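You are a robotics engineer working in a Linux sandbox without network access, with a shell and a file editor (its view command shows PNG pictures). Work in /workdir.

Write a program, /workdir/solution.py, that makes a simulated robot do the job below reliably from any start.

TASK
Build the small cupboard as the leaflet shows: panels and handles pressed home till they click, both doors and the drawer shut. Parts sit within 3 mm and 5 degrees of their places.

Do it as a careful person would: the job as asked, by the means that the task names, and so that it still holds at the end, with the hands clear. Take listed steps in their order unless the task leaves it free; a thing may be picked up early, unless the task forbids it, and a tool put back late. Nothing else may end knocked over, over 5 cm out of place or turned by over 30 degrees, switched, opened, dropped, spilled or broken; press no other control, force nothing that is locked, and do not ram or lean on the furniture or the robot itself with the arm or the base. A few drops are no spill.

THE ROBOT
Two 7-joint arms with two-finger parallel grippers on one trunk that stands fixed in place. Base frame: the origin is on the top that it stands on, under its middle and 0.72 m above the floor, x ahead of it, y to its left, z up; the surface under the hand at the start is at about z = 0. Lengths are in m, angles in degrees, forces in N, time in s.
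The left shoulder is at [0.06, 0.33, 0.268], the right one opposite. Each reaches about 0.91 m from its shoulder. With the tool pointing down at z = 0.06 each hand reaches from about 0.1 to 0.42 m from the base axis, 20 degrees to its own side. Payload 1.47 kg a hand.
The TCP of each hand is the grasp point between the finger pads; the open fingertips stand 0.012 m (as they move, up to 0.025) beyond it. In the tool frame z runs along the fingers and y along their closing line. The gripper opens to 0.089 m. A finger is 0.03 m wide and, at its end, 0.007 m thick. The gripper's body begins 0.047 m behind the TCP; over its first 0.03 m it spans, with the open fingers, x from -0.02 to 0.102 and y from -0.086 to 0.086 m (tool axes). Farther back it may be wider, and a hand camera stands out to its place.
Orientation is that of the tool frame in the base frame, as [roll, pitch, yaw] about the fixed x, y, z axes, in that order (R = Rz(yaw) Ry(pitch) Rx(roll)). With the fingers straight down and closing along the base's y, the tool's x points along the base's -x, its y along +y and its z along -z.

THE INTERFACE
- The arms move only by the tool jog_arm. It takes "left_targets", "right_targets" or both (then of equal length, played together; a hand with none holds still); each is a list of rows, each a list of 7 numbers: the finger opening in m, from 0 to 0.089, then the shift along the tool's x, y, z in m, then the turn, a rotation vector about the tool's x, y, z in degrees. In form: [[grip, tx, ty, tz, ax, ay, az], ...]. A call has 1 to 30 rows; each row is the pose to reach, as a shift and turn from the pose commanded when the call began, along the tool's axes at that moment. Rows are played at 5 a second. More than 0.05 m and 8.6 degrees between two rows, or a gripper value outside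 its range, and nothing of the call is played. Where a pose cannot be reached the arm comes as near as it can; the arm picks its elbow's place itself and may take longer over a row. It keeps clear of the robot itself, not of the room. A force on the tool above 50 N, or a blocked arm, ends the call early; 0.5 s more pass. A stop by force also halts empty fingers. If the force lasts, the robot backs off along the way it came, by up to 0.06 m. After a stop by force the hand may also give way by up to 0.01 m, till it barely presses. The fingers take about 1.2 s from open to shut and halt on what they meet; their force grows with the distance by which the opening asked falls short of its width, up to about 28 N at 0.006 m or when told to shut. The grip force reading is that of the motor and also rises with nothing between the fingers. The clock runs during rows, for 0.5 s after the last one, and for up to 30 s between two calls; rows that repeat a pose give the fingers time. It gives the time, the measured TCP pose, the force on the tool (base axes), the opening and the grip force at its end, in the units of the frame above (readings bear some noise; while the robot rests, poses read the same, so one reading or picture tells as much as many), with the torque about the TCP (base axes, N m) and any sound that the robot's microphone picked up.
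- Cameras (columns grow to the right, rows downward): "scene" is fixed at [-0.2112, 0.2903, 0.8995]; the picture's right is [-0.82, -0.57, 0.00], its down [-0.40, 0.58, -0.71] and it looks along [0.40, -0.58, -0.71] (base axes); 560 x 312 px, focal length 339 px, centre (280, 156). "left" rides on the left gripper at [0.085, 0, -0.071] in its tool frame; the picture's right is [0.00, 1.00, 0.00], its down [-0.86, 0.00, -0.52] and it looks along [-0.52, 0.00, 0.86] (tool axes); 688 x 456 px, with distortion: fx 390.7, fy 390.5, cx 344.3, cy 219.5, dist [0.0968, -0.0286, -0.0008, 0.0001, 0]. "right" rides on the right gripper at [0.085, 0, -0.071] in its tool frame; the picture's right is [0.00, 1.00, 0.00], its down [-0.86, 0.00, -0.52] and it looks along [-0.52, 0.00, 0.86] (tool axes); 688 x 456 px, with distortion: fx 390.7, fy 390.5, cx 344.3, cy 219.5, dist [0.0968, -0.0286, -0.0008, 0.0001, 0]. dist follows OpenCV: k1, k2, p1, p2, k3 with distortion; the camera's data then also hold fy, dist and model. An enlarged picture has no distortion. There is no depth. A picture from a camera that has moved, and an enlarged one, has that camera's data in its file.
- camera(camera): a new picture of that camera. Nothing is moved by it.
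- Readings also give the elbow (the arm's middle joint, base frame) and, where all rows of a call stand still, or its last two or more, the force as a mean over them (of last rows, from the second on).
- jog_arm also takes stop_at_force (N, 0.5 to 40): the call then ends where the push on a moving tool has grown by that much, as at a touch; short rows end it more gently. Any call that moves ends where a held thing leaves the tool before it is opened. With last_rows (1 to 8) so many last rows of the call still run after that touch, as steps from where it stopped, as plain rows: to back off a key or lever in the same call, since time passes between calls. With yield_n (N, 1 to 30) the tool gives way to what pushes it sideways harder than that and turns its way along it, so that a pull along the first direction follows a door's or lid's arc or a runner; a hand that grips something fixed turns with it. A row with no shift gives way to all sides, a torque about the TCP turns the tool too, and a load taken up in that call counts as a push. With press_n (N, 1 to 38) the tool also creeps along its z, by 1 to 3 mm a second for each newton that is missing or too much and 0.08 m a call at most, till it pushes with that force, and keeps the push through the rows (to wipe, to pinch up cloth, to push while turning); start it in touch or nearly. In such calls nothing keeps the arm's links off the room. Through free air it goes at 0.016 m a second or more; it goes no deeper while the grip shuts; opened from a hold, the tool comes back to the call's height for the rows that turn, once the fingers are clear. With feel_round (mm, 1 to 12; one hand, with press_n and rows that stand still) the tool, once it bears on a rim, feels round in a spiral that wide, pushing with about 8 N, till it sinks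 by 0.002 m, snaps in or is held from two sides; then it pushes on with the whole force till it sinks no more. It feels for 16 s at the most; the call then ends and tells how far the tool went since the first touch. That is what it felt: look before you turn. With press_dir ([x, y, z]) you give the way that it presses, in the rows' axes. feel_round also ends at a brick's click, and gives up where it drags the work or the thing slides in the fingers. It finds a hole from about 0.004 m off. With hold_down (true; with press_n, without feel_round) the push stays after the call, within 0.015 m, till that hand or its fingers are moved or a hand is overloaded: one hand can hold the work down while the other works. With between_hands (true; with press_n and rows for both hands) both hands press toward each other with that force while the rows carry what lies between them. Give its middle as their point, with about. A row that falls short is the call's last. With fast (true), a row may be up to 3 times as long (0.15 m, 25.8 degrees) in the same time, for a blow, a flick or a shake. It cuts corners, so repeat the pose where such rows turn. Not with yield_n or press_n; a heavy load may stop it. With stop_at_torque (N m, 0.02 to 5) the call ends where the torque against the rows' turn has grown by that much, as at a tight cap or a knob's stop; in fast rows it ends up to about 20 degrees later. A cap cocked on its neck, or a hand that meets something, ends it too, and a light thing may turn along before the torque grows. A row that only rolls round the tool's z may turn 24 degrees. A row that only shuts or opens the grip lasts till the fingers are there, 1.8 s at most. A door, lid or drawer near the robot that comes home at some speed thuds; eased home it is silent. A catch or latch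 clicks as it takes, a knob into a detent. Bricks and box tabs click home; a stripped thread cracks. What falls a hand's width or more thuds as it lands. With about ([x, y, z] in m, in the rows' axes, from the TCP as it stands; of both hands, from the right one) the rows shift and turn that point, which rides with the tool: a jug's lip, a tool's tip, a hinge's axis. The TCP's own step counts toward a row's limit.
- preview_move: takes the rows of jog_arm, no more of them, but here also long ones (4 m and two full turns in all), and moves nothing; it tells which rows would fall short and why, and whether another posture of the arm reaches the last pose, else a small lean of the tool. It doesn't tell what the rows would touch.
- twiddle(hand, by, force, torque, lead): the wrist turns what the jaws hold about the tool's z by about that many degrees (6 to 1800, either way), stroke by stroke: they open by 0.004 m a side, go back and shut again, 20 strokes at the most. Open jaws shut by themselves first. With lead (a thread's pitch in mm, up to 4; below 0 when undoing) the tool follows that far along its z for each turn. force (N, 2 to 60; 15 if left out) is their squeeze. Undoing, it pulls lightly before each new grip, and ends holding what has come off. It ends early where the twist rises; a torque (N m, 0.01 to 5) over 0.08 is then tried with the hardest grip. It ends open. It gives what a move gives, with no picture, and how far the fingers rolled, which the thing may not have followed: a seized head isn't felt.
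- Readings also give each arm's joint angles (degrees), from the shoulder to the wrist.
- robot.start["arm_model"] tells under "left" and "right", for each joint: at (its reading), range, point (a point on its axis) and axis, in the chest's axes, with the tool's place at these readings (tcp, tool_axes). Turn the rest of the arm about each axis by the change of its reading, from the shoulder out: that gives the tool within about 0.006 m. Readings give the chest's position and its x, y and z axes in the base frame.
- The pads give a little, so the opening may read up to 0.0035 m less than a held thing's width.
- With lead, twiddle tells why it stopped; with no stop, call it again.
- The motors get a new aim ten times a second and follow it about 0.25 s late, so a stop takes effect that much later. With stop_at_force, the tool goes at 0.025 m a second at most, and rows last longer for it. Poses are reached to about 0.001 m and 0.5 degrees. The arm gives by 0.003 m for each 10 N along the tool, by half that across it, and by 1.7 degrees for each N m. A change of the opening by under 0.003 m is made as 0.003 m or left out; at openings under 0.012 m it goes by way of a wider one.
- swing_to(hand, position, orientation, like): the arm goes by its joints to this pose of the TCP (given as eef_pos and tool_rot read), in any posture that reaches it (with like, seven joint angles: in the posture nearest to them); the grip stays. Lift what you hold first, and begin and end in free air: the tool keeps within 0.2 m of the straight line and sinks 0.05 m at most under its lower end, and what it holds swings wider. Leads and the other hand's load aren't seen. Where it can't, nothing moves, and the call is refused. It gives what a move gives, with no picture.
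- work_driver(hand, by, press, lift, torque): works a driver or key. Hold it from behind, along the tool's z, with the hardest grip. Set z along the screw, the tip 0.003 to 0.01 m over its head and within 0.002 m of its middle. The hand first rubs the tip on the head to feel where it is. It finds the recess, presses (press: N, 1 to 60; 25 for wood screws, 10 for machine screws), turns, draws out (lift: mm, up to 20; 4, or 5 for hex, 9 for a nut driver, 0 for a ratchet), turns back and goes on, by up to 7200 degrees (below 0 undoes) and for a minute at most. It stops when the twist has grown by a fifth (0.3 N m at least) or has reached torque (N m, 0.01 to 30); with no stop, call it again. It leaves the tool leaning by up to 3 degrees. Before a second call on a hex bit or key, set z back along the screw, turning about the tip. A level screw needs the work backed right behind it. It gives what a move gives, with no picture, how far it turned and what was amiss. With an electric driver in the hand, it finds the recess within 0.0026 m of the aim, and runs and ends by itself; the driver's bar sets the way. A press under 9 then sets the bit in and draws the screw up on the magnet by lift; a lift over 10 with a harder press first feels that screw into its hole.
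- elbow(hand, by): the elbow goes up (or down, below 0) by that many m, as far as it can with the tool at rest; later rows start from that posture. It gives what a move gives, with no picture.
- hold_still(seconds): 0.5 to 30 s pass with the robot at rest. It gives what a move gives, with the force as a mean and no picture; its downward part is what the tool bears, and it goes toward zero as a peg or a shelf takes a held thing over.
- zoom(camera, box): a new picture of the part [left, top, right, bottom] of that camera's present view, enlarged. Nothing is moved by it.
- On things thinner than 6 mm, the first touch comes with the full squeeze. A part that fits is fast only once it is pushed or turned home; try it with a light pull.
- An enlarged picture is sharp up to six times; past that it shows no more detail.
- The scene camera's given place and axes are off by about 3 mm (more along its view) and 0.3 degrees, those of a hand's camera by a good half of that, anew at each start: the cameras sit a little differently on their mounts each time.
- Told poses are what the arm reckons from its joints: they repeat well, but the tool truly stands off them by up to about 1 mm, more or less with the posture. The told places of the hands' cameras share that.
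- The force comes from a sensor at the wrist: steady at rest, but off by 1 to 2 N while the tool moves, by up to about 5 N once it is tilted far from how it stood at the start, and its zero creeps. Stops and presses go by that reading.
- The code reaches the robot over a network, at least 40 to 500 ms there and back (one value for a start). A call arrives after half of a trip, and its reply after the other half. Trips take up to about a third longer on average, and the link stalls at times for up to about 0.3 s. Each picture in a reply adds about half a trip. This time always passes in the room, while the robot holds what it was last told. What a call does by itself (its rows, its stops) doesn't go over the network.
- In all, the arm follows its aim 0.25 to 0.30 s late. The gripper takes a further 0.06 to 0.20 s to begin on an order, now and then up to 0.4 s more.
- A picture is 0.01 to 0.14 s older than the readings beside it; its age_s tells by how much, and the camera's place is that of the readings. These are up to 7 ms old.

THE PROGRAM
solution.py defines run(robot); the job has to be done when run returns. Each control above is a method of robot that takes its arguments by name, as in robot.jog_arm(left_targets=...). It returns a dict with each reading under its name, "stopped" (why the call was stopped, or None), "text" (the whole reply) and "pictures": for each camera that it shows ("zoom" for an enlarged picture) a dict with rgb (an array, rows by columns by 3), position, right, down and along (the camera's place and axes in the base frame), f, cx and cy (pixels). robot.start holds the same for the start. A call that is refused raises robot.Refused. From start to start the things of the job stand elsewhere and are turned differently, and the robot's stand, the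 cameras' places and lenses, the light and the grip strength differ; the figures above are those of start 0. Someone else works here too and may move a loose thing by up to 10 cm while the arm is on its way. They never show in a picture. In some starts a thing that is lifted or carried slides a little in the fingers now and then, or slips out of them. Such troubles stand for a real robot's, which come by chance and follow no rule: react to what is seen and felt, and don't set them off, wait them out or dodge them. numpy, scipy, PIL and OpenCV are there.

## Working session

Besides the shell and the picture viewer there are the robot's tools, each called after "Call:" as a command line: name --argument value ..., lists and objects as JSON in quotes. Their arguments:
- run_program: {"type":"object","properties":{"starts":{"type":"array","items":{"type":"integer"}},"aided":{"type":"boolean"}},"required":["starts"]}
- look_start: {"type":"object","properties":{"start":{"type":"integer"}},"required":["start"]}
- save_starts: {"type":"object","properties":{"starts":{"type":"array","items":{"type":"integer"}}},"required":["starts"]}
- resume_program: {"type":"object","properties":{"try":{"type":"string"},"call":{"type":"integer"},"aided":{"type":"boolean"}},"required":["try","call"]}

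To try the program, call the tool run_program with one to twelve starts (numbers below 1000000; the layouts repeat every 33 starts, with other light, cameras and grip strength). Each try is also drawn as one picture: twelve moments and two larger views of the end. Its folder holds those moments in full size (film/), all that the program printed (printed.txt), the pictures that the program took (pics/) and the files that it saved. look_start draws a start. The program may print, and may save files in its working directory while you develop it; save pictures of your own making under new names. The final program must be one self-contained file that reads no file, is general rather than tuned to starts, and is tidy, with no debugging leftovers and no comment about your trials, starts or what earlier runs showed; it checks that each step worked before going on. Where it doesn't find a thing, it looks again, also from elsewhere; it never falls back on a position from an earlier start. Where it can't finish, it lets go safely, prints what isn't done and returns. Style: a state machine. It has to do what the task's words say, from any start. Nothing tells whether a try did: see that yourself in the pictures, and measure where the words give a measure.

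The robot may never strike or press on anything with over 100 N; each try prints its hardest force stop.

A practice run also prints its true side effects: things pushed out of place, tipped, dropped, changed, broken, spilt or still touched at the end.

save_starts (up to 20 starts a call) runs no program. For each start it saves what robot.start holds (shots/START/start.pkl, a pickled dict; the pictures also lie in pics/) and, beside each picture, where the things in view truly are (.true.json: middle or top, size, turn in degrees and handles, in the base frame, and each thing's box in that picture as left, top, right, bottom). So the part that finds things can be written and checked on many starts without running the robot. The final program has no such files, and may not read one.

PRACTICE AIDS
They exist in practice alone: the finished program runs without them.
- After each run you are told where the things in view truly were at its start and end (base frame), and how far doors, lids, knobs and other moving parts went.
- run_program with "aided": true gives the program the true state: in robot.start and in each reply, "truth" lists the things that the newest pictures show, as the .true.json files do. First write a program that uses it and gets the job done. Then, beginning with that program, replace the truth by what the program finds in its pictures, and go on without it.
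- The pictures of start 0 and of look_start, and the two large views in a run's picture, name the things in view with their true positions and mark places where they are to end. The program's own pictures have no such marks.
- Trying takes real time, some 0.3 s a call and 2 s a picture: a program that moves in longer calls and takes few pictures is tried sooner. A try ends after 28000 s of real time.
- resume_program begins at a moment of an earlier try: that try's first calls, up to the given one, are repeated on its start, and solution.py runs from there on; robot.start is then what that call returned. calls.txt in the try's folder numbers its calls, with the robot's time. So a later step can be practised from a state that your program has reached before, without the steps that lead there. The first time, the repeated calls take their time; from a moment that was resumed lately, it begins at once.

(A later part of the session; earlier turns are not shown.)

```bash
cd /workdir && cat src/03_arm.py src/06_world.py
```

```text
# ---------------------------------------------------------------- the arms

LINKS = np.array([[0, 0, 0], [0, 0, 0], [0, 0, 293], [52.5, 0, 0], [-77.5, 0, 342.5], [0, 0, 0], [-76, 0, 97]]) * MM
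FLANGE = shift(z=149.8 * MM) @ turn("z", 180)
DOWN = turn("y", 180)
CAMERA = shift(0.085, 0, -0.071) @ turn("y", -31.15) @ turn("z", 90)
WIDE = 0.089
SELF_GAP = 0.021
PALM = solids_of(box(23, 52, (-85, -45)), box(37, 53, (-180, -85)), box((-57, -33), 20, (-118, -82)),
                 box((78, 114), 14, (-100, -62)), box((37, 80), 6, (-128, -92)))
JOINT_GIVE = np.array([3.0, 1.1, 1.3, 0.95, 1.3, 2.3, 2.0]) * 1e-3
TOOL_GIVE = np.array([0.12, 0.12, 0.25]) * MM


def link_solids(s):
    """The solids of the first six links, each in its own frame; the two arms mirror each other."""
    return [solids_of(rod((0, 0, -330), (0, 0, 50), 50), rod((0, -128 * s, 0), (0, 50 * s, 0), 50)),
            solids_of(rod((0, -80 * s, -52), (0, -62 * s, 190), 52), rod((0, 0, 90), (0, 0, 300), 47)),
            solids_of(rod((52.5, -85 * s, 0), (52.5, 112 * s, 0), 50)),
            solids_of(rod((10, 65 * s, -40), (-95, 25 * s, 140), 45), rod((-77.5, 0, 50), (-77.5, 0, 250), 45)),
            solids_of(rod((0, -45 * s, 0), (0, 90 * s, 0), 45), rod((0, 20 * s, -170), (0, 75 * s, -20), 30)),
            solids_of(rod((42, 0, -5), (-118, 0, 15), 42), rod((-76, 0, -42), (-76, 0, 112), 42))]


def fingertips(opening):
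    """How far the fingertips stand beyond the TCP."""
    return np.interp(opening, [0, 0.02, 0.035, 0.06, WIDE], [24.3, 25.3, 24.6, 20.9, 12.0]) * MM


def finger_pieces(opening):
    """The two fingers' plates and ribs, and then their links."""
    half, tip = opening / 2 / MM, fingertips(opening) / MM
    parts = ((16, 0, 7, 42, 0), (8.5, 0, 14, 42, 8), (13, 3, 26, 70, 42), (6, 20, min(52, 87 - half), 95, 54))
    return [box(x, (s * (half + inner), s * (half + outer)), (tip - back, tip - front))
            for x, inner, outer, back, front in parts for s in (-1, 1)]


def finger_solids(opening):
    return solids_of(*finger_pieces(opening))


def hand_solids(opening):
    return np.vstack([finger_solids(opening), PALM])


HAND_SIZE = len(hand_solids(0))


@dataclass
class Lens:
    """What is learnt about a hand camera: its error on its mount and its colour balance."""
    mount: np.ndarray = field(default_factory=lambda: np.zeros(6))
    balance: np.ndarray = None
    calibrated: bool = False


class Arm:
    """One arm: its geometry, its latest readings and its plain moves."""

    def __init__(self, robot, side):
        self.robot, self.side = robot, side
        model = robot.start["arm_model"][side]
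        self.limits = np.array(model["range"]).T + [[7], [-7]]
        self.shoulder = np.add(robot.start["chest position"], model["point"][0])
        self.signs = np.where(np.arange(7) % 2, 1, np.sign(model["axis"][0][2]))
        self.solids = link_solids(np.sign(self.shoulder[1]))
        self.lens = Lens()
        self.load = None
        self.presenting = False
        self.heard = ""
        self._read(robot.start)
        self.aim = self.pose
        self.opening = min(self.width, WIDE)

    # ---- geometry

    def frames(self, joints):
        """The frames of the seven links and of the tool."""
        angles = np.moveaxis(np.asarray(joints) * self.signs, -1, 0)
        result = [frame(self.shoulder)]
        for k, (link, angle) in enumerate(zip(LINKS, angles)):
            result.append(result[-1] @ frame(link) @ turn("zy"[k % 2], angle))
        return result[1:] + [result[-1] @ FLANGE]

    def _posture(self, pose, roll, swivel):
        """Joint angles for given angles of the last and the third joint, and how far the forearm
        then is from standing square to the wrist's axis."""
        wrist = pose @ inverse(FLANGE) @ turn("z", -roll) @ frame(-LINKS[6])
        x, y, z = np.moveaxis(wrist[..., :3, 3] - self.shoulder, -1, 0)
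        upper, fore = complex(*(LINKS[2] + LINKS[3])[::-2]), complex(*LINKS[4][::-2])
        with np.errstate(invalid="ignore"):
            bend = np.arccos((x * x + y * y + z * z - abs(upper) ** 2 - abs(fore) ** 2) / (2 * abs(upper * fore)))
            elbow = np.where(bend > 0.25, bend, np.nan) + np.angle(upper / fore)
            span = upper + fore * np.exp(1j * elbow)
            aside, ahead = span.imag * np.sin(np.radians(swivel)), span.imag * np.cos(np.radians(swivel))
            out = np.sqrt(x * x + y * y - aside * aside)
        angles = [np.degrees(np.arctan2(y, x) - np.arctan2(aside, out)),
                  wrap(np.degrees(np.arctan2(out, z) - np.arctan2(ahead, span.real))), swivel, np.degrees(elbow)]
        forearm = turn("z", angles[0]) @ turn("y", angles[1]) @ turn("z", swivel) @ turn("y", angles[3])
        rest = np.swapaxes(forearm[..., :3, :3], -1, -2) @ wrist[..., :3, :3]
        angles += [np.degrees(np.arctan2(-rest[..., 0, 1], rest[..., 1, 1])),
                   np.degrees(np.arctan2(-rest[..., 2, 0], rest[..., 2, 2])), roll]
        return np.stack(np.broadcast_arrays(*angles), -1) * self.signs, rest[..., 2, 1]

    def postures(self, pose):
        """Joint angles that reach a pose, the most relaxed first."""
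        rolls, swivels = np.arange(-170.0, 171, 5), np.arange(-90.0, 91, 15)
        miss = self._posture(pose, rolls[:, None], swivels)[1]
        i, j = np.nonzero(miss[:-1] * miss[1:] <= 0)
        share = miss[i, j] / (miss[i, j] - miss[i + 1, j] + 1e-12)
        joints, miss = self._posture(pose, rolls[i] + 5 * share, swivels[j])
        joints = joints[np.all((joints > self.limits[0]) & (joints < self.limits[1]), 1) & (np.abs(miss) < 0.02)]
        return joints[np.argsort(strain(joints))]

    def links(self, joints, first=0):
        """The solids of the links from the given one on."""
        frames = self.frames(joints)
        return np.vstack([moved(self.solids[k], frames[k]) for k in range(first, 6)])

    def fits(self, joints, hand, obstacles, caution=1.0):
        """Whether in all these postures the links are clear of the obstacles, and the arm of itself."""
        frames = self.frames(joints)
        hand = np.vstack([hand[:HAND_SIZE], grown(hand[HAND_SIZE:], (3 * MM - SELF_GAP) * caution)])
        for k in (0, 1, 3):
            back = np.linalg.inv(frames[k])
            ends = [moved(hand, back @ frames[7])] + [moved(self.solids[j], back @ frames[j]) for j in range(k + 4, 6)]
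            if clearance(np.vstack(ends), self.solids[k], 0.05) < SELF_GAP * caution:
                return False
        return clearance(self.links(joints, 1), obstacles, 0.03) > 0.01 * caution

    def hand(self):
        """The solids of the hand and its load, in the tool's frame."""
        if self.load is None:
            return hand_solids(self.opening)
        return np.vstack([hand_solids(self.width), moved(self.load.thing.kind.shape.solids, self.load.seat)])

    def holds(self, thing):
        return self.load is not None and self.load.thing is thing

    def holding(self, pose):
        """The tool's pose that brings the load to this one."""
        return pose @ inverse(self.load.seat)

    def height(self, pose):
        """How far the load stands above this pose."""
        return (self.pose @ self.load.seat - pose)[2, 3]

    def give(self, force):
        """How far the TCP yields to a force on it."""
        frames = self.frames(self.joints)
        axes = np.array([T[:3, 2 - k % 2] for k, T in enumerate(frames[:7])])
        levers = np.cross(axes, frames[7][:3, 3] - np.array([T[:3, 3] for T in frames[:7]]))
        tool = self.pose[:3, :3]
        return levers.T @ (JOINT_GIVE * (levers @ force)) + tool @ (TOOL_GIVE * (tool.T @ force))

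    # ---- moves

    def _read(self, reply):
        def get(name):
            return np.array(reply[f"{self.side}_{name}"], float)

        self.pose = frame(get("eef_pos"), Rotation.from_euler("xyz", get("tool_rot"), degrees=True).as_matrix())
        self.joints, self.width = get("joint angles"), float(get("width"))
        self.force = get("mean force" if f"{self.side}_mean force" in reply else "ft_force")
        self.torque, self.stopped = get("torque"), reply.get("stopped")
        self.heard += str(reply.get("heard") or "")
        if self.load:
            self.load.thing.pose = self.pose @ self.load.seat

    def _call(self, control, **arguments):
        try:
            self._read(getattr(self.robot, control)(**arguments))
        except self.robot.Refused as refusal:
            raise Refusal(f"the {self.side} arm cannot move as asked ({refusal})") from None
        if self.stopped:
            self.aim = self.pose
        if self.load is not None and self.width < self.load.grasp.width - 5 * MM:
            thing, self.load = self.load.thing, None
            thing.lost = True
            raise Trouble(f"the {thing.kind.name} slipped out of the fingers")

    def swing(self, joints, pose=None):
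        """Turns all joints evenly to these angles: in stages, and by rows where a swing is refused."""
        stages = int(np.max(np.abs(joints - self.joints) / [70, 50, 70, 70, 70, 70, 400])) + 1
        for stage in np.linspace(self.joints, joints, stages + 1)[1:]:
            goal = pose if pose is not None and np.allclose(stage, joints) else self.frames(stage)[7]
            try:
                self._call("swing_to", hand=self.side, position=goal[:3, 3].tolist(), orientation=euler_angles(goal),
                           like=stage.tolist())
            except Refusal:
                self.trace([*self.frames(np.linspace(self.joints, stage, 8)[1:-1])[7], goal])
            if self.stopped:
                raise Trouble(f"the {self.side} arm was stopped on its way ({self.stopped})")
            self.aim = goal
        if np.abs(self.joints - joints).max() > 35:
            raise Trouble(f"the {self.side} arm does not take the planned posture")

    def jog(self, poses, **options):
        """Plays the poses as rows, and tells whether all of them were played."""
        for start in range(0, len(poses), 30):
            part = poses[start:start + 30]
            steps = [inverse(self.aim) @ pose for pose in part]
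            rows = [[self.opening, *T[:3, 3].tolist(), *np.degrees(rotation_vector(T)).tolist()] for T in steps]
            self._call("jog_arm", **{f"{self.side}_targets": rows}, **options)
            if self.stopped:
                return False
            self.aim = part[-1]
        return True

    def trace(self, poses, step=0.03):
        """Moves in straight lines from pose to pose."""
        if not self.jog([T for a, b in zip([self.aim, *poses], poses) for T in line(a, b, step)] + [poses[-1]]):
            raise Trouble(f"the {self.side} arm was stopped on its way ({self.stopped})")
        if gap(self.pose, self.aim)[0] > 0.012 + MM * np.linalg.norm(self.force):
            self.aim = self.pose
            raise Trouble(f"the {self.side} arm falls short of its goal")

    def slide(self, goal, step=0.03):
        self.trace([goal], step)

    def feel(self, goal, force=3.0, step=2 * MM):
        """Moves slowly towards the goal, and tells whether the hand met something on its way."""
        return not self.jog(line(self.aim, goal, step) + [goal], stop_at_force=force)

    def nudge(self, goal, step=1.5 * MM, force=1.2):
        """The same for things that slide under a light push: the force is read at rest after each step."""
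        way, rest = unit((goal - self.aim)[:3, 3]), self.force
        for pose in line(self.aim, goal, step):
            self.slide(pose)
            if (rest - self.force) @ way > force:
                return True
        return False

    def settle(self, goal, step=0.03):
        """Moves to the goal and makes up for most of what the arm falls short of it."""
        self.slide(goal, step)
        if gap(self.pose, goal)[0] > 0.5 * MM:
            self.slide(frame(0.6 * (goal - self.pose)[:3, 3]) @ self.aim)

    def grip(self, opening):
        if abs(opening - self.opening) > 0.5 * MM:
            self.opening = float(opening)
            self.jog([self.aim] * 2)

    def picture(self, points=None, margin=20):
        """An undistorted picture of the part of the camera's view that holds these points."""
        area = np.array([[0.0, 0.0], [688.0, 456.0]])
        if points is not None:
            local = apply(inverse(self.pose @ CAMERA), points)
            slopes = np.clip(local[:, :2] / np.maximum(local[:, 2:], 0.01), -1.2, 1.2)
            square = np.sum(slopes * slopes, 1, keepdims=True)
            pixels = [344, 220] + 391 * slopes * (1 + 0.097 * square - 0.029 * square * square)
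            area = np.clip([pixels.min(0) - margin, pixels.max(0) + margin], area[0] + [[0], [60]],
                           area[1] - [[60], [0]])
        return self.robot.zoom(camera=self.side, box=area.ravel().tolist())["pictures"]["zoom"]


def strain(joints):
    """How far postures are from a relaxed one."""
    _, _, swivel, elbow, forearm, _, roll = np.moveaxis(np.abs(joints), -1, 0)
    return (swivel + 0.5 * forearm + 0.1 * roll + 3 * np.maximum(0, forearm - 90)
            + np.maximum(0, 55 - elbow) + np.maximum(0, elbow - 160)) / 100


def nearest(choices, joints, most):
    """The postures in which no joint is farther than `most` from the given angles, the nearest first."""
    apart = np.abs(choices - joints)
    return choices[[k for k in np.argsort(apart.sum(1)) if apart[k].max() < most]]

# ---------------------------------------------------------------- the room, and moving about in it

MAST = solids_of(rod((0, 0, -50), (0, 0, 20), 45),
                 *[rod((-20 * k, 0, 100 * k), (-20 * k - 35, 0, 100 * k + 175), 28) for k in range(7)])
TABLE = solids_of(box(2000, 2000, (-500, 0)))
OPEN = 0.04


@dataclass(eq=False)
class Thing:
    """Something on the table. `pocket` is its frame in the insert while it stands there."""
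    kind: Kind
    pose: np.ndarray
    pocket: np.ndarray = None
    lost: bool = False
    seen_by: Arm = None

    @property
    def solids(self):
        return moved(self.kind.shape.solids, self.pose)

    @property
    def corners(self):
        return apply(self.pose, self.kind.shape.corners)

    @property
    def middle(self):
        return apply(self.pose, self.kind.shape.middle)

    def surroundings(self, margin):
        return self.corners + margin * unit(self.corners - self.middle)


@dataclass
class Load:
    """A thing in the hand; `seat` is its frame in the tool's, `origin` where it was taken from."""
    thing: Thing
    grasp: Grasp
    seat: np.ndarray
    origin: np.ndarray


def looking(target, distance, azimuth, tilt=31.15):
    """The tool's pose for a camera that looks at the target from the given side."""
    camera = frame(target) @ turn("z", azimuth) @ turn("y", tilt) @ shift(z=distance)
    return camera @ turn("x", 180) @ turn("z", 90) @ inverse(CAMERA)


def around(arm, azimuth, distance):
    """A point on the table, by its bearing and distance from an arm's base."""
    return apply(flat(*arm.shoulder[:2], azimuth), (distance, 0, 0))


class World:
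    """The arms and the things around them. Plans and makes moves that touch nothing."""

    def __init__(self, robot):
        self.arms = self.left, self.right = Arm(robot, "left"), Arm(robot, "right")
        self.things = []
        self.fixed = TABLE
        self.floor = 0.27
        self.random = np.random.default_rng(0)
        self.parked = {}
        for arm, azimuth in zip(self.arms, (150, -150)):
            aside = frame(around(arm, azimuth, 0.38) + 0.3 * UP) @ turn("z", azimuth + 180) @ DOWN
            self.parked[arm] = arm.postures(aside)[0]

    def other(self, arm):
        return self.left if arm is self.right else self.right

    def standing(self, without=()):
        return [thing for thing in self.things if thing not in without and not any(a.holds(thing) for a in self.arms)]

    def obstacles(self, arm, without=(), planning=False):
        """All that an arm has to avoid. For planning, the other arm counts as parked unless it presents its load."""
        other = self.other(arm)
        joints = self.parked[other] if planning and not other.presenting else other.joints
        hand = moved(other.hand(), other.frames(joints)[7])
        robot = grown(np.vstack([MAST, other.links(joints), hand[:HAND_SIZE]]), SELF_GAP)
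        load = [] if any(map(other.holds, without)) else [hand[HAND_SIZE:]]
        return np.vstack([self.fixed, robot, *load, *[thing.solids for thing in self.standing(without)]])

    def view(self, arm, points=None):
        """A picture from where the hand is: of these points, or of all that its camera sees."""
        other = self.other(arm)
        fingers = np.vstack([moved(finger_solids(each.width), each.pose) for each in (arm, other)])
        bodies = np.vstack([MAST, arm.links(arm.joints)[:3], other.links(other.joints), moved(PALM, other.pose)])
        if points is not None:
            rays = np.linspace((arm.pose @ CAMERA)[:3, 3], (points[:, None] + points) / 2, 16).reshape(-1, 3)
            bodies = bodies[distances(rays, bodies).min(0) < 0.015]
        return View(arm.picture(points), arm.lens, fingers, bodies)

    def follow(self, arm, poses, hand, obstacles, like=None, caution=1.0):
        """Joint angles that take the arm through these poses in one posture with its links clear, or None."""
        choices = cache(lambda k: arm.postures(poses[k]))
        for first in choices(0)[:12] if like is None else nearest(choices(0), like, 60)[:6]:
            chain = [first]
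            while len(chain) < len(poses) and len(following := nearest(choices(len(chain)), chain[-1], 45)):
                chain.append(following[0])
            if len(chain) == len(poses) and arm.fits(np.array(chain), hand, obstacles, caution):
                return chain
        return None

    def way_out(self, arm, pose, joints, obstacles):
        """Poses that lead from a pose up, and away from a shoulder, till the hand is in the open; and the
        posture there."""
        hand, poses = arm.hand(), [pose]
        away = min([(pose[:3, 3] - each.shoulder) * [1, 1, 0] for each in self.arms], key=np.linalg.norm)
        for _ in range(14):
            solids = moved(hand, poses[-1])
            low, room = lowest(solids) < self.floor, clearance(solids, obstacles, OPEN + MM)
            if not low and room > OPEN and arm.fits(joints, hand, obstacles, 2):
                break
            ways = (UP, unit(away)) if low or np.linalg.norm(away) > 0.25 else (unit(away), UP)
            for following in (frame(0.025 * way) @ poses[-1] for way in ways):
                if (clearance(moved(hand, following), obstacles) > min(room - MM, 3 * MM)
                        and (chain := self.follow(arm, [following], hand, obstacles, joints, 0.7))):
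                    poses, joints = poses + [following], chain[0]
                    break
            else:
                break
        return poses, joints

    def route(self, arm, end, obstacles):
        """Postures through which the arm can swing to the given one. Except close to the two ends, the
        hand stays above all low things and well away from the others."""
        hand, start = arm.hand(), arm.joints
        ends = arm.frames(np.array([start, end]))[7]
        lows = [lowest(moved(hand, pose)) for pose in ends]
        caution = next((c for c in (1.6, 1.2, 0.8) if arm.fits(np.array([start, end]), hand, obstacles, c + 0.2)), 0.3)

        def free(a, b):
            joints = np.linspace(a, b, int(np.max(np.abs(b - a) / [3, 3, 3, 3, 5, 5, 10])) + 2)[1:]
            tools = arm.frames(joints)[7]
            away = np.linalg.norm(tools[:, None, :3, 3] - ends[:, :3, 3], axis=2)
            solids = grown(moved(hand, tools), np.repeat(np.minimum(0.3 * away.min(1), 0.8 * OPEN), len(hand)))
            tools[:, 2, 3] -= np.minimum(self.floor, np.min(lows + 0.4 * away, 1)) - 0.015
            return (lowest(moved(hand, tools)) > 0 and clearance(solids, obstacles, MM) > 0
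                    and arm.fits(joints, hand, obstacles, caution))

        trees = [[start]], [[end]]
        tips = [tree[0] for tree in trees]
        for attempt in range(300):
            if len(tips) == 2 and free(tips[0][-1], tips[1][-1]):
                stops, way = tips[0] + tips[1][::-1], [start]
                while len(stops) > 1:
                    stops = stops[next((k for k in range(len(stops) - 1, 1, -1) if free(stops[0], stops[k])), 1):]
                    way.append(stops[0])
                return way
            detour = self.random.normal([0, -1, 0, 0, 0, 0, 0], [1, 0.7, 0.7, 1, 1, 1, 1]) * min(8 + attempt, 45)
            if attempt < 120:       # these detours keep the tool's tilt
                detour[2], detour[4], detour[5] = 0, 0, -detour[1] - detour[3]
            target = np.clip(start + self.random.uniform() * (end - start) + detour, *arm.limits)
            tips = []
            for tree in trees:
                branch = min(tree, key=lambda branch: np.abs(branch[-1] - target).sum())
                steps = (branch[-1] + share * (target - branch[-1]) for share in (1, 0.5, 0.2))
                if (step := next((step for step in steps if free(branch[-1], step)), None)) is not None:
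                    tree.append(branch + [step])
                    tips.append(tree[-1])
        raise Trouble(f"the {arm.side} arm finds no free way")

    def travel(self, arm, goal, like=None, alone=True):
        """Takes the hand to the goal: straight if that is near and free, else up, over and down."""
        if alone and not self.other(arm).presenting:
            self.park(self.other(arm))
        obstacles, hand = self.obstacles(arm), arm.hand()
        distance, angle = gap(arm.aim, goal)
        if distance < 0.16 and angle < 35 and (like is None or np.abs(like - arm.joints).max() < 45):
            way = line(arm.aim, goal)
            if clearance(moved(hand, way), obstacles) > 0.004 and self.follow(arm, way, hand, obstacles, arm.joints):
                return arm.slide(goal)
        if not (chain := (self.follow(arm, [goal], hand, obstacles, like)
                          or self.follow(arm, [goal], hand, obstacles, like, 0.5))):
            raise Trouble(f"the {arm.side} arm cannot get there")
        coming, end = self.way_out(arm, goal, chain[0], obstacles)
        if leaving := self.way_out(arm, arm.aim, arm.joints, obstacles)[0][1:]:
            arm.trace(leaving)
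        for joints in self.route(arm, end, obstacles)[1:]:
            arm.swing(joints, coming[-1] if joints is end else None)
        return arm.trace(coming[-2::-1]) if len(coming) > 1 else None

    def spread(self, arm, opening):
        """Sets the empty fingers, after backing out of a spot that is too tight for that."""
        obstacles = self.obstacles(arm)
        if abs(opening - arm.opening) > MM and clearance(moved(hand_solids(opening), arm.aim), obstacles) < 0.012:
            arm.trace(self.way_out(arm, arm.aim, arm.joints, obstacles)[0])
        arm.grip(opening)

    def park(self, arm):
        """Puts an arm aside, if need be after the other one."""
        if np.abs(arm.joints - self.parked[arm]).max() > 20:
            for mover in (arm, self.other(arm), arm):
                with suppress(Trouble):
                    self.travel(mover, mover.frames(self.parked[mover])[7], self.parked[mover], alone=False)
                    if mover is arm:
                        return
            raise Trouble(f"the {arm.side} arm cannot get out of the way")
```

```bash
cd /workdir && cat src/07_sight.py src/08_plan.py
```

```text
# ---------------------------------------------------------------- finding things

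BOARDS = (PLINTH, SHELF, TOP)
ROUGH = (6, 3, 2)
CELL = 10 * MM
SEEN = 0.62
ALL_SIDES = (20, 110, 200, 290)
FRONT = (290, 250, 320, 220)
FROM_ABOVE = ((31.15, 0), (12, 0), (45, 0.02), (45, 0.12))
FROM_ASIDE = ((55, 0.03), (55, 0.12), (45, 0.04), (45, 0.14), (35, 0.1))
IN_POCKET = (0.2, 0.15, 0, 0.5, 0, 0.15)
IN_HAND = (0.7, 0.1, 1.0, 0, 1.3, 0)


def square(centre, half):
    return centre[:2] + half * np.array(list(product(BOTH, BOTH)))


class Sight(World):
    """Finds the things with the hand cameras and keeps track of them."""

    def __init__(self, robot):
        super().__init__(robot)
        self.table = self.bare = self.insert = self.cupboard = None

    # ---- the first look over the table

    def overview(self, height=0.6, offset=0):
        """Pictures of the whole table within reach, from above. A camera's first one shows its shut fingers,
        whose black sets the colour balance."""
        views = []
        for arm, azimuths in ((self.left, (-40, 5)), (self.right, (50, 5, -40, -85))):
            for azimuth in np.add(azimuths, offset):
                with suppress(Trouble):
                    self.spread(arm, 0 if arm.lens.balance is None else WIDE)
                    self.travel(arm, looking(around(arm, azimuth, 0.375), height, azimuth, -3))
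                    views.append(self.view(arm))
        if not views:
            raise Trouble("the table cannot be looked over")
        return views

    def map_room(self, views):
        """Finds the table's outline, its bare wood and the leaflet."""
        grid = ground((-0.3, -1.1), (1.1, 0.9), CELL / 2)
        wood = cv2.morphologyEx(np.uint8(evidence(views, "wood", grid) > 0.5), cv2.MORPH_OPEN, np.ones((7, 7)))
        hull = ConvexHull(grid[wood > 0][:, :2])
        self.table = hull.points[hull.vertices]
        inland = np.max(np.insert(grid[..., :2], 2, 1, axis=2) @ hull.equations.T, 2) < -0.04
        self.bare = grid[::2, ::2], wood[::2, ::2]
        white = np.uint8((evidence(views, "grey", grid) > 0) & inland)
        found = [(0.3, None)]
        for contour in cv2.findContours(white, cv2.RETR_EXTERNAL, cv2.CHAIN_APPROX_SIMPLE)[0]:
            ring = np.array([grid[i, j] for j, i in cv2.approxPolyDP(cv2.convexHull(contour), 3, True)[:, 0]])
            for a, b in zip(ring, np.roll(ring, -1, 0)):
                if np.linalg.norm(b - a) > 0.3 and np.cross(b - a, a)[2] > 0:
                    guess = flat(*(a + b)[:2] / 2, np.degrees(np.arctan2(*(b - a)[1::-1]))) @ LEAFLET_REST
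                    found.append(fit(LEAFLET.shape, guess, views, MAST, reaches=(24, 12, 6, 4))[::-1])
        leaflet = max(found, key=by_merit)[1]
        wall = self.table[:, 0].max() / MM + 30
        self.fixed = np.vstack([TABLE, solids_of(box((wall, wall + 500), 2000, (0, 2000)))])
        if leaflet is not None:
            self.things.append(Thing(LEAFLET, leaflet))
            back = leaflet @ shift(z=0.282) @ turn("x", 40)
            self.fixed = np.vstack([self.fixed, moved(solids_of(box(210, (0, 3), (-282, 0))), back)])
            self.floor = 0.15

    def candidates(self, kinds, views, region, without=(), count=3, rests=None, reaches=ROUGH):
        """The likeliest things of these kinds in a region of the table, the best first, each with its merit."""
        others, found = self.blockers(*without), []
        doubt = 0.03 if all(view.lens.calibrated for view in views) else 0.2
        for kind in kinds:
            guesses = [guess for rest in rests or kind.rests()
                       for guess in search(kind.shape, rest, views, region, others, count)]
            for score, guess in sorted(guesses, key=by_merit, reverse=True)[:2 * count]:
                if score > 0.3:
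                    pose, share = fit(kind.shape, guess, views, others, (1, 1, doubt, 0, 0, 1), reaches=reaches)
                    merit = (score + share + agreement(kind.shape, pose, views, others, 0.6)) / 3
                    found.append((merit, Thing(kind, shift(z=(guess - pose)[2, 3]) @ pose)))
        return sorted(found, key=by_merit, reverse=True)

    def count(self, kind):
        return sum(thing.kind is kind for thing in self.things)

    def vacant(self, thing):
        return all(clearance(thing.solids, other.solids) > -3 * MM for other in self.standing([thing]))

    def survey(self, attempt):
        """Looks the table over, and tells the names of the parts that are still missing."""
        views = self.overview(0.6 - 0.04 * attempt, 12 * attempt * (-1) ** attempt)
        if not self.count(LEAFLET):
            self.map_room(views)
        upright = [np.eye(4)]
        if self.insert is None:
            for merit, rack in self.candidates([FULL_RACK], views, self.table, (), 2, upright)[:1]:
                if merit > 0.5:
                    self.insert = Thing(INSERT, rack.pose)
                    self.things += [self.insert] + [Thing(kind, rack.pose @ pocket, pocket) for kind, pocket in POCKETS]
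        for kind, number in ((DRAWER, 1), (HANDLE, 1), (CLIP, 2)):
            if self.count(kind) < number:
                rests = None if attempt or kind is HANDLE else upright
                for merit, thing in self.candidates([kind], views, self.table, (), 4 * number, rests):
                    if merit > 0.48 and self.count(kind) < number and self.vacant(thing):
                        self.things.append(thing)
        boards = []
        for merit, board in self.candidates([PLAIN_BOARD], views, self.table, (), 10, upright):
            if merit > 0.45 and self.vacant(board):
                self.things.append(board)
                boards.append(board)
        for board in boards:
            if not all(map(self.count, BOARDS)):
                with suppress(Trouble):
                    self.recognise(board)
        self.things = [thing for thing in self.things if thing.kind is not PLAIN_BOARD]
        self.cupboard = next((thing for thing in self.things if thing.kind is PLINTH), None)
        grid, bare = self.bare
        for thing in self.things:
            if thing.kind.grasps and thing.pocket is None:
                bare[distances(grid.reshape(-1, 3), thing.solids).min(1).reshape(bare.shape) < 0.03] = 1
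        wanted = [*RACKED, *BOARDS, DRAWER, HANDLE, CLIP, CLIP]
        return sorted({kind.name for kind in wanted if self.count(kind) < wanted.count(kind)})

    def recognise(self, board):
        """Looks at a board from one side after the other, until it is plain which it is and how it lies."""
        views = []
        for vantage in self.vantages(board)[:3]:
            views.append(self.look(*vantage, board.surroundings(0.035)))
            found = self.candidates(BOARDS, views, square(board.middle, 0.03), [board], 2, [np.eye(4)], (5, 2.5, 1.2))
            if not found or found[0][0] < 0.5:
                return
            merit, best = found[0]
            rivals = [m for m, rival in found if rival.kind is not best.kind or gap(rival.pose, best.pose)[1] > 20]
            if merit > max(0.85 - 0.05 * len(views), 0.06 + max(rivals, default=0)) and not self.count(best.kind):
                board.kind, board.pose = best.kind, best.pose
                return

    # ---- close looks

    def vantages(self, thing, arms=None, distance=None, sides=ALL_SIDES):
        """Arms and poses for a close look at a thing from these sides, the easiest first."""
        corners = thing.corners
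        target, slants = np.r_[thing.middle[:2], max(corners[:, 2].max() - 0.03, 0.01)], FROM_ABOVE
        if sides is FRONT and target[2] > 0.15:
            target, slants = thing.middle, FROM_ASIDE
        distance = distance or np.clip(0.14 + 0.8 * np.ptp(corners[:, :2], axis=0).max(), 0.2, 0.31)
        found = []
        for arm, side in product(arms or self.arms, sides):
            obstacles, hand = self.obstacles(arm, planning=True), arm.hand() if arm.load else hand_solids(WIDE)
            for tilt, farther in slants:
                pose = looking(target, distance + farther, yaw_of(thing.pose) + side, tilt)
                chain = clearance(moved(hand, pose), obstacles) > 0.02 and self.follow(arm, [pose], hand, obstacles)
                if chain:
                    effort = np.abs(chain[0] - arm.joints).max() / 200 + strain(chain[0]) + (tilt != slants[0][0])
                    found.append((effort + (abs(side % 180 - 90) > 45), arm, pose, chain[0]))
                    break
        return [entry[1:] for entry in sorted(found, key=by_merit)]

    def go_looking(self, arm, pose, joints):
        if not arm.load:
            self.spread(arm, WIDE)
        self.travel(arm, pose, joints)

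    def look(self, arm, pose, joints, points=None):
        self.go_looking(arm, pose, joints)
        return self.view(arm, points)

    def circle(self, vantages, points=None, count=3):
        """Pictures from several of these vantages, all by the arm that has the most of them."""
        arms, views = [arm for arm, _, _ in vantages], []
        best = max(arms, key=lambda arm: min(arms.count(arm), count), default=None)
        for vantage in sorted([v for v in vantages if v[0] is best][:count], key=lambda vantage: vantage[2][6]):
            with suppress(Trouble):
                views.append(self.look(*vantage, points))
        return best, views

    def blockers(self, *without):
        """The solids that may hide things: of the other things, and of fingers that hold something."""
        fingers = [moved(finger_solids(arm.width)[:4], arm.pose) for arm in self.arms if arm.load]
        return np.vstack([MAST, *fingers, *[thing.solids for thing in self.things if thing not in without]])

    def whole(self, thing):
        """A thing's shape, the insert's with what stands in it, and the solids of all else."""
        if thing is not self.insert:
            return thing.kind.shape, self.blockers(thing)
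        racked = [other for other in self.standing() if other.pocket is not None]
        return joined([(INSERT, np.eye(4))] + [(t.kind, t.pocket) for t in racked], 6), self.blockers(thing, *racked)

    def note(self, thing, pose, arm=None):
        """Takes a new pose for a thing, and for what stands in its pockets."""
        for other in self.things:
            if thing is self.insert and other.pocket is not None:
                other.pose = pose @ inverse(thing.pose) @ other.pose
        thing.pose, thing.seen_by, thing.lost = pose, arm, False

    def calibrate(self, arm):
        """Finds how the camera sits on its mount, from pictures of one board from all sides."""
        options = [(self.vantages(thing, [arm]), thing) for thing in self.standing()
                   if thing is self.cupboard or thing.kind in BOARDS]
        vantages, thing = max(options, key=lambda option: (min(len(option[0]), 3), option[1] is self.cupboard))
        views = self.circle(vantages, thing.corners, 4)[1]
        if len(views) > 1:
            shape, others = self.whole(thing)
            pose, share = fit(shape, thing.pose, views, others, reaches=(8, 5, 3, 2, 1, 0.6), calibrate=True)
            if share < 0.6:
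                arm.lens.mount[:] = 0
                self.find(thing)
                raise Trouble(f"the {thing.kind.name} was not where it had been")
            self.note(thing, pose, arm if thing is self.cupboard else None)
        arm.lens.calibrated = True

    def observe(self, thing, arm, enough=SEEN):
        """Fits a thing to a new picture from where the hand is. Gives the picture if it matches well enough."""
        handed = self.other(arm).holds(thing)
        view = self.view(arm, thing.surroundings(0.035 if handed else 0.003 if thing.seen_by else 0.015))
        shape, others = self.whole(thing)
        if handed:
            merit, pose = locate(shape, thing.pose, [view], others, IN_HAND, self.other(arm).pose @ mm(z=15))
        elif thing.pocket is None:
            merit, pose = locate(shape, thing.pose, [view], others)
        else:
            upright = self.insert.pose @ thing.pocket
            merit, pose = locate(shape, upright, [view], others, IN_POCKET, upright)
        if merit > SEEN:
            self.note(thing, pose, arm)
        return view if merit > enough else None

    def inspect(self, thing, vantages):
        """Measures where a thing stands from one of the first vantages, and gives the picture."""
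        for arm, pose, joints in vantages[:3]:
            self.go_looking(arm, pose, joints)
            if view := self.observe(thing, arm):
                return view
        thing.lost = True
        raise Trouble(f"the {thing.kind.name} is not where it was")

    # ---- things that were moved or dropped

    def find(self, thing):
        """Searches for a thing that is not where it was: close by first, then over the whole table."""
        last, bulky = thing.pose, thing in (self.cupboard, self.insert)
        thing.pocket = thing.seen_by = None
        shape, others = self.whole(thing)
        while not bulky and clearance(moved(shape.solids, last), np.vstack([TABLE, others])) > MM:
            last = mm(z=-2) @ last
        for attempt in range(4):
            if attempt < 2:
                spot = Thing(PLAIN_BOARD, flat(*last[:2, 3], 45 * attempt))
                views = self.circle(self.vantages(spot, distance=0.45 + 0.1 * attempt))[1]
                guesses = views and [max(locate(shape, last, views, others, ON_TABLE if bulky else FREE),
                                         seek(shape, spot.middle, 0.25 + 0.15 * attempt, views, others, bulky), key=by_merit)]
            else:
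                views = self.overview(0.68 - 0.04 * attempt, 12 * (attempt - 2))
                found = self.candidates([thing.kind], views, self.table, [thing], 3, [np.eye(4)] if bulky else None)
                guesses = [(merit, guess.pose) for merit, guess in found[:3]]
            if any(merit > 0.4 and self.confirm(thing, pose, bulky) for merit, pose in guesses):
                return
            self.note(thing, last)
            thing.lost = True
        raise Impasse(f"the {thing.kind.name} is not to be found")

    def confirm(self, thing, guess, upright):
        """Looks closely from several sides at where a thing seems to be, and tells whether it is there."""
        self.note(thing, guess)
        arm, views = self.circle(self.vantages(thing), thing.surroundings(0.03))
        if not views:
            return False
        kind, (shape, others) = thing.kind, self.whole(thing)
        merit, pose = max(locate(shape, guess, views, others, ON_TABLE if upright else FREE),
                          seek(shape, thing.middle, 0.06, views, others, upright), key=by_merit)
        thing.pocket = self.pocket_at(kind, pose)
        if thing.pocket is None and not upright:
            leaning = merit - 0.2 / len(views), pose
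            merit, pose = max(leaning, lying(kind, apply(pose, shape.middle), views, others), key=by_merit)
        self.note(thing, pose, arm)
        for twin in self.standing([thing]):
            if twin.kind is kind and merit > SEEN and np.linalg.norm(twin.middle - thing.middle) < 15 * MM:
                self.note(twin, pose)
                return False
        return merit > SEEN - 0.05

    def pocket_at(self, kind, pose):
        """The frame of the pocket in which a part stands at this pose, or None."""
        return next((pocket for pocket in pockets_for(kind)
                     if np.all(np.less(gap(self.insert.pose @ pocket, pose), (6 * MM, 15)))), None)


# ---------------------------------------------------------------- the leaflet's steps, and which hand takes what

@dataclass(eq=False)
class Step:
    """One part's step. Shifts are from its seat, in the cupboard's axes."""
    kind: Kind
    seat: np.ndarray                                    # its frame in the cupboard
    way: tuple                                          # the shifts through which it comes
    ledge: np.ndarray                                   # a shift at which it would rest beside its seat
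    spots: tuple                                        # its points (mm) on which fingertips can press it home
    push: float = 0.0                                   # how hard it is pushed in the hand, if it clicks
    short: np.ndarray = field(default_factory=shift)    # the shift at which the hand leaves it
    pokes: int = 0


def steps_of_leaflet():
    def lowered(x, y, high=45, ledge=8):
        return (mm(x, y, high), mm(x, y, ledge + 6), mm(z=ledge + 6)), mm(x, y, ledge)

    def panels(back, side, z, top):
        return [Step(back, mm(0, 52, z), *lowered(7, 0), [(0, 0, top + 8)], 32),
                *[Step(side, mm(82 * s, 0, z) @ turn("z", 90), *lowered(0, -7, top + 40), [(0, 0, top + 8)], 32)
                  for s in BOTH]]

    return [*panels(TALL_BACK, TALL_SIDE, 22, 100),
            *[Step(kind, mm(43 * s, -53, 22), *lowered(7 * s, -4, 140), [(-25 * s, -5, 45), (-25 * s, -23, 80)])
              for kind, s in zip(DOORS, BOTH)],
            *[Step(CLIP, mm(25.75 * s, -53, 102.4), *lowered(24 * s, 7, 50, 19), [(0, 0, 18)], 32) for s in BOTH],
            Step(SHELF, mm(z=122), *lowered(0, 7), [(0, 30, 30), (-75, 0, 22), (75, 0, 22)], 42),
            *panels(LOW_BACK, LOW_SIDE, 144, 55),
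            Step(TOP, mm(z=199), *lowered(0, 7), [(0, 45, 14), (-72, 0, 14), (72, 0, 14)], 42),
            Step(HANDLE, mm(z=223), *lowered(7, 0), [(0, 0, 40), (-30, 0, 40), (30, 0, 40)], 25),
            Step(DRAWER, mm(0, -57.5, 144), (mm(0, -125, 25), mm(0, -117, 1.5)), None, [(0, -19.5, 24)],
                 short=mm(y=-37.5))]


@dataclass
class Move:
    """One carry: of what, by which arm and grasp, from which posture to which, and to where. `then` is the
    carry by the other hand, if that takes the thing over in the air."""
    thing: Thing
    arm: Arm
    grasp: Grasp
    taking: np.ndarray
    putting: np.ndarray
    goal: np.ndarray
    cost: float
    final: bool = False
    then: "Move" = None


LOW = (mm(z=8),)
TURNS = (0, -20, 20, -45, 45, -90, 90)
BACKING = np.array([mm(z=-back) for back in (0, 50, 100)])


@cache
def compatible(*pair):
    """Whether two hands have room for these grasps on a part at the same time."""
    return clearance(*[moved(hand_solids(grasp.opening), grasp.tool @ BACKING) for grasp in pair]) > SELF_GAP + 4 * MM


class Planner(Sight):
    """Chooses arms and grasps, and places to set a part down where it has to be taken anew."""

    def __init__(self, robot):
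        super().__init__(robot)
        self.failures = Counter()
        self.meeting = cache(self.meeting)

    def holds(self, thing, pose, way=(mm(z=60),), exact=False):
        """The arms and grasps that can take or leave a thing at a pose, each with its cost and posture."""
        result, usable = {}, [grasp for grasp in thing.kind.grasps if not exact or grasp.cost < MAKESHIFT]
        for arm in self.arms:
            obstacles = self.obstacles(arm, [thing], planning=True)
            if pose is not thing.pose and clearance(moved(thing.kind.shape.solids, way[0] @ pose), obstacles) < 5 * MM:
                continue
            for grasp in usable:
                tool, hand = pose @ grasp.tool, hand_solids(grasp.opening)
                poses = [tool, tool @ mm(z=-25), tool @ mm(z=-50), *[T @ tool for T in way[::-1]]]
                solids = moved(hand, poses)
                if lowest(solids) > 0.5 * MM and clearance(solids, obstacles) > 0.5 * MM:
                    loaded = np.vstack([hand, moved(thing.kind.shape.solids, inverse(grasp.tool))])
                    chain = self.follow(arm, [tool, *poses[2:]], loaded, obstacles)
                    if chain:
                        result[arm, grasp] = (grasp.cost + max(map(strain, chain)), chain[0])
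        return result

    def clearings(self, thing):
        """Points of bare table with room for a part: one handy for each arm, and one for both."""
        grid, bare = self.bare
        radius = np.linalg.norm(np.ptp(thing.kind.shape.bounds, axis=0)) / 2
        room = cv2.distanceTransform(np.pad(bare[1:-1, 1:-1], 1), cv2.DIST_L2, 5) * CELL
        spots, room = grid[room > radius], room[room > radius]
        room = np.minimum(room, distances(spots, self.blockers(thing)).min(1) - 0.01)
        spots, room = spots[room > radius], room[room > radius]
        reaches = [np.linalg.norm(spots[:, :2] - arm.shoulder[:2], axis=1) for arm in self.arms]
        costs = (*[abs(reach - 0.38) for reach in reaches], 2 * np.maximum(*reaches))
        return spots[list({np.argmin(cost - 2 * np.minimum(room, 0.12)) for cost in costs if len(cost)})]

    def layovers(self, thing):
        """Poses in which a part can be left for a while: in a free pocket, on the cupboard or on bare table."""
        taken = [other.pocket for other in self.standing([thing]) if other.pocket is not None]
        poses = [self.insert.pose @ pocket for pocket in pockets_for(thing.kind)
                 if all(gap(pocket, other)[0] > MM for other in taken)]
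        if thing.kind is HANDLE and self.cupboard.kind.shape.bounds[1, 2] > 0.2:
            poses += [self.cupboard.pose @ turn("z", yaw) @ mm(0, 74 if yaw % 180 else 44, 213) @ twin
                      for yaw in (0, 90, 180, 270) for twin in HANDLE.twins]
        return poses + [thing.kind.laid(rest @ twin, spot, yaw) for spot, rest, twin, yaw in product(
            self.clearings(thing), thing.kind.rests(), thing.kind.twins, range(0, 360, 45))]

    def seats(self, thing, step):
        """The ways of holding a part at its seat, for each of the turns that leave it the same."""
        axes = frame(rotation=self.cupboard.pose[:3, :3])
        way = [axes @ T @ inverse(axes @ step.short) for T in step.way]
        poses = [self.cupboard.pose @ step.short @ step.seat @ twin for twin in thing.kind.twins]
        return [(pose, self.holds(thing, pose, way, exact=True)) for pose in poses]

    def meeting(self, thing, giver, given, taken):
        """A pose in the air in which a thing can pass from one grasp to the other, with both postures; or None."""
        arms = giver, self.other(giver)
        ways, hands = zip(*[(grasp.tool @ BACKING, hand_solids(grasp.opening)) for grasp in (given, taken)])
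        across = unit((ways[1][2] - ways[0][2])[:3, 3]) * np.sign(arms[1].shoulder[1])
        aligned = frame(rotation=Rotation.align_vectors([Y], [across])[0].as_matrix())
        turns = [turn("z", yaw) @ turn("y", roll) @ aligned for yaw in (0, -35, 35) for roll in range(0, 360, 45)]
        turns.sort(key=lambda T: (T @ (given.tool + taken.tool))[2, 2])
        obstacles = [self.obstacles(arm, [thing], planning=True) for arm in arms]
        for T, place in product(turns[:15], ((0.36, 0, 0.3), (0.32, 0, 0.42))):
            pose = frame(place) @ T @ frame(-(given.tool + taken.tool)[:3, 3] / 2)
            chains = [clearance(moved(np.vstack([hand, moved(thing.kind.shape.solids, inverse(way[0]))]), pose @ way),
                                near) > 0.025 and self.follow(arm, pose @ way, hand, near)
                      for arm, hand, way, near in zip(arms, hands, ways, obstacles)]
            if all(chain and strain(chain[0]) < 1.5 for chain in chains):
                return pose, chains[0][0], chains[1][0]
        return None

    def cheapest(self, thing, holds, targets):
        """The easiest carry from a set of holds to one of the (pose, holds) targets, by one hand if that can
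        be done and else by both; or None."""
        pairs = [(cost + more + 0.2 * (last[0] is not self.cupboard.seen_by) + 5 * (first != last)
                  + 0.5 * sum(self.failures[thing, arm, grasp] for arm, grasp in {first, last}),
                  first, last, taking, putting, goal)
                 for first, (cost, taking) in holds.items() for goal, there in targets
                 for last, (more, putting) in there.items()
                 if first == last or first[0] is not last[0] and compatible(first[1], last[1])]
        for cost, first, last, taking, putting, goal in sorted(pairs, key=by_merit)[:100]:
            if first == last:
                return Move(thing, *first, taking, putting, goal, cost)
            if meeting := self.meeting(thing, *first, last[1]):
                pose, giving, receiving = meeting
                return Move(thing, *first, taking, giving, pose, cost, then=Move(thing, *last, receiving, putting, goal, 0))
        return None

    def plan(self, thing, step):
        """The next carry that brings a part towards its seat, or None."""
        self.meeting.cache_clear()
        here, targets, stations, offers = self.holds(thing, thing.pose), self.seats(thing, step), [], []
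        if move := self.make_way(thing, step, least(targets) if here else np.inf):
            return move
        for hops in range(4 if here else 0):
            if move := self.cheapest(thing, here, targets):
                (move.then or move).final = hops == 0
                offers.append(move)
            if offers and (hops or not move.then):
                return min(offers, key=lambda offer: offer.cost)
            stations = stations or [(pose, self.holds(thing, pose, exact=self.pocket_at(thing.kind, pose) is not None))
                                    for pose in self.layovers(thing)]
            targets = [(pose, {key: (cost + move.cost + 2, joints) for key, (cost, joints) in holds.items()})
                       for pose, holds in stations if (move := self.cheapest(thing, holds, targets))]
        return None

    def cramped(self):
        """How much too near the cupboard stands to a shoulder, which would sweep over it."""
        footprint = moved(PLAIN_BOARD.shape.solids, self.cupboard.pose)
        return max(0, 0.165 - distances(np.array([around(arm, 0, 0) for arm in self.arms]), footprint).min())

    def make_way(self, thing, step, effort):
        """The smallest move of the cupboard after which the work on it is easy, or at least possible; or None."""
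        cupboard, start = self.cupboard, self.cupboard.pose
        if effort < np.inf and (effort + 30 * self.cramped() < 1.5 or step.kind in (RIGHT_DOOR, CLIP, SHELF)):
            return None
        obstacles, shifts = self.obstacles(self.left, [cupboard], planning=True), np.arange(-4, 5) * 0.025
        goals = [shift(x, y) @ start @ turn("z", yaw) for x, y, yaw in product(shifts, shifts, TURNS) if x or y or yaw]
        goals.sort(key=lambda goal: np.dot(gap(goal, start), (25, 1 / 30))
                   - 60 * clearance(moved(PLAIN_BOARD.shape.solids, goal), self.blockers(cupboard), 0.05))
        best, tries = (np.inf if effort == np.inf else 1.0, None), 60
        for goal in goals if self.holds(cupboard, start, LOW) else ():
            cupboard.pose = goal
            way = np.array([mm(z=10) @ T for T in line(start, goal, 0.01)])
            if 30 * self.cramped() + 0.2 > best[0] or clearance(moved(cupboard.kind.shape.solids, way), obstacles) < 5 * MM:
                continue
            bother, tries = least(self.seats(thing, step)) + 30 * self.cramped(), tries - 1
            if bother < best[0] and self.holds(thing, thing.pose):
                along, there = self.holds(cupboard, start, way[::-2] @ inverse(start)), self.holds(cupboard, goal, LOW)
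                best = (bother, move) if (move := self.cheapest(cupboard, along, [(goal, there)])) else best
            if best[0] < 1 or (tries < 0 and best[0] < np.inf):
                break
        cupboard.pose = start
        return best[1]


def least(targets):
    """The lowest cost among (pose, holds) pairs."""
    return min((cost for _, holds in targets for cost, _ in holds.values()), default=np.inf)


def assembly(steps):
    """The cupboard after these steps. It can be lifted by the parts that are snapped into it."""
    holds = [replace(grasp, tool=step.seat @ grasp.tool) for step in steps if step.push and step.kind is not CLIP
             for grasp in step.kind.grasps if grasp.tool[2, 2] < -0.8]
    return Kind("cupboard", joined([(PLINTH, np.eye(4))] + [(step.kind, step.seat) for step in steps]), holds)
```

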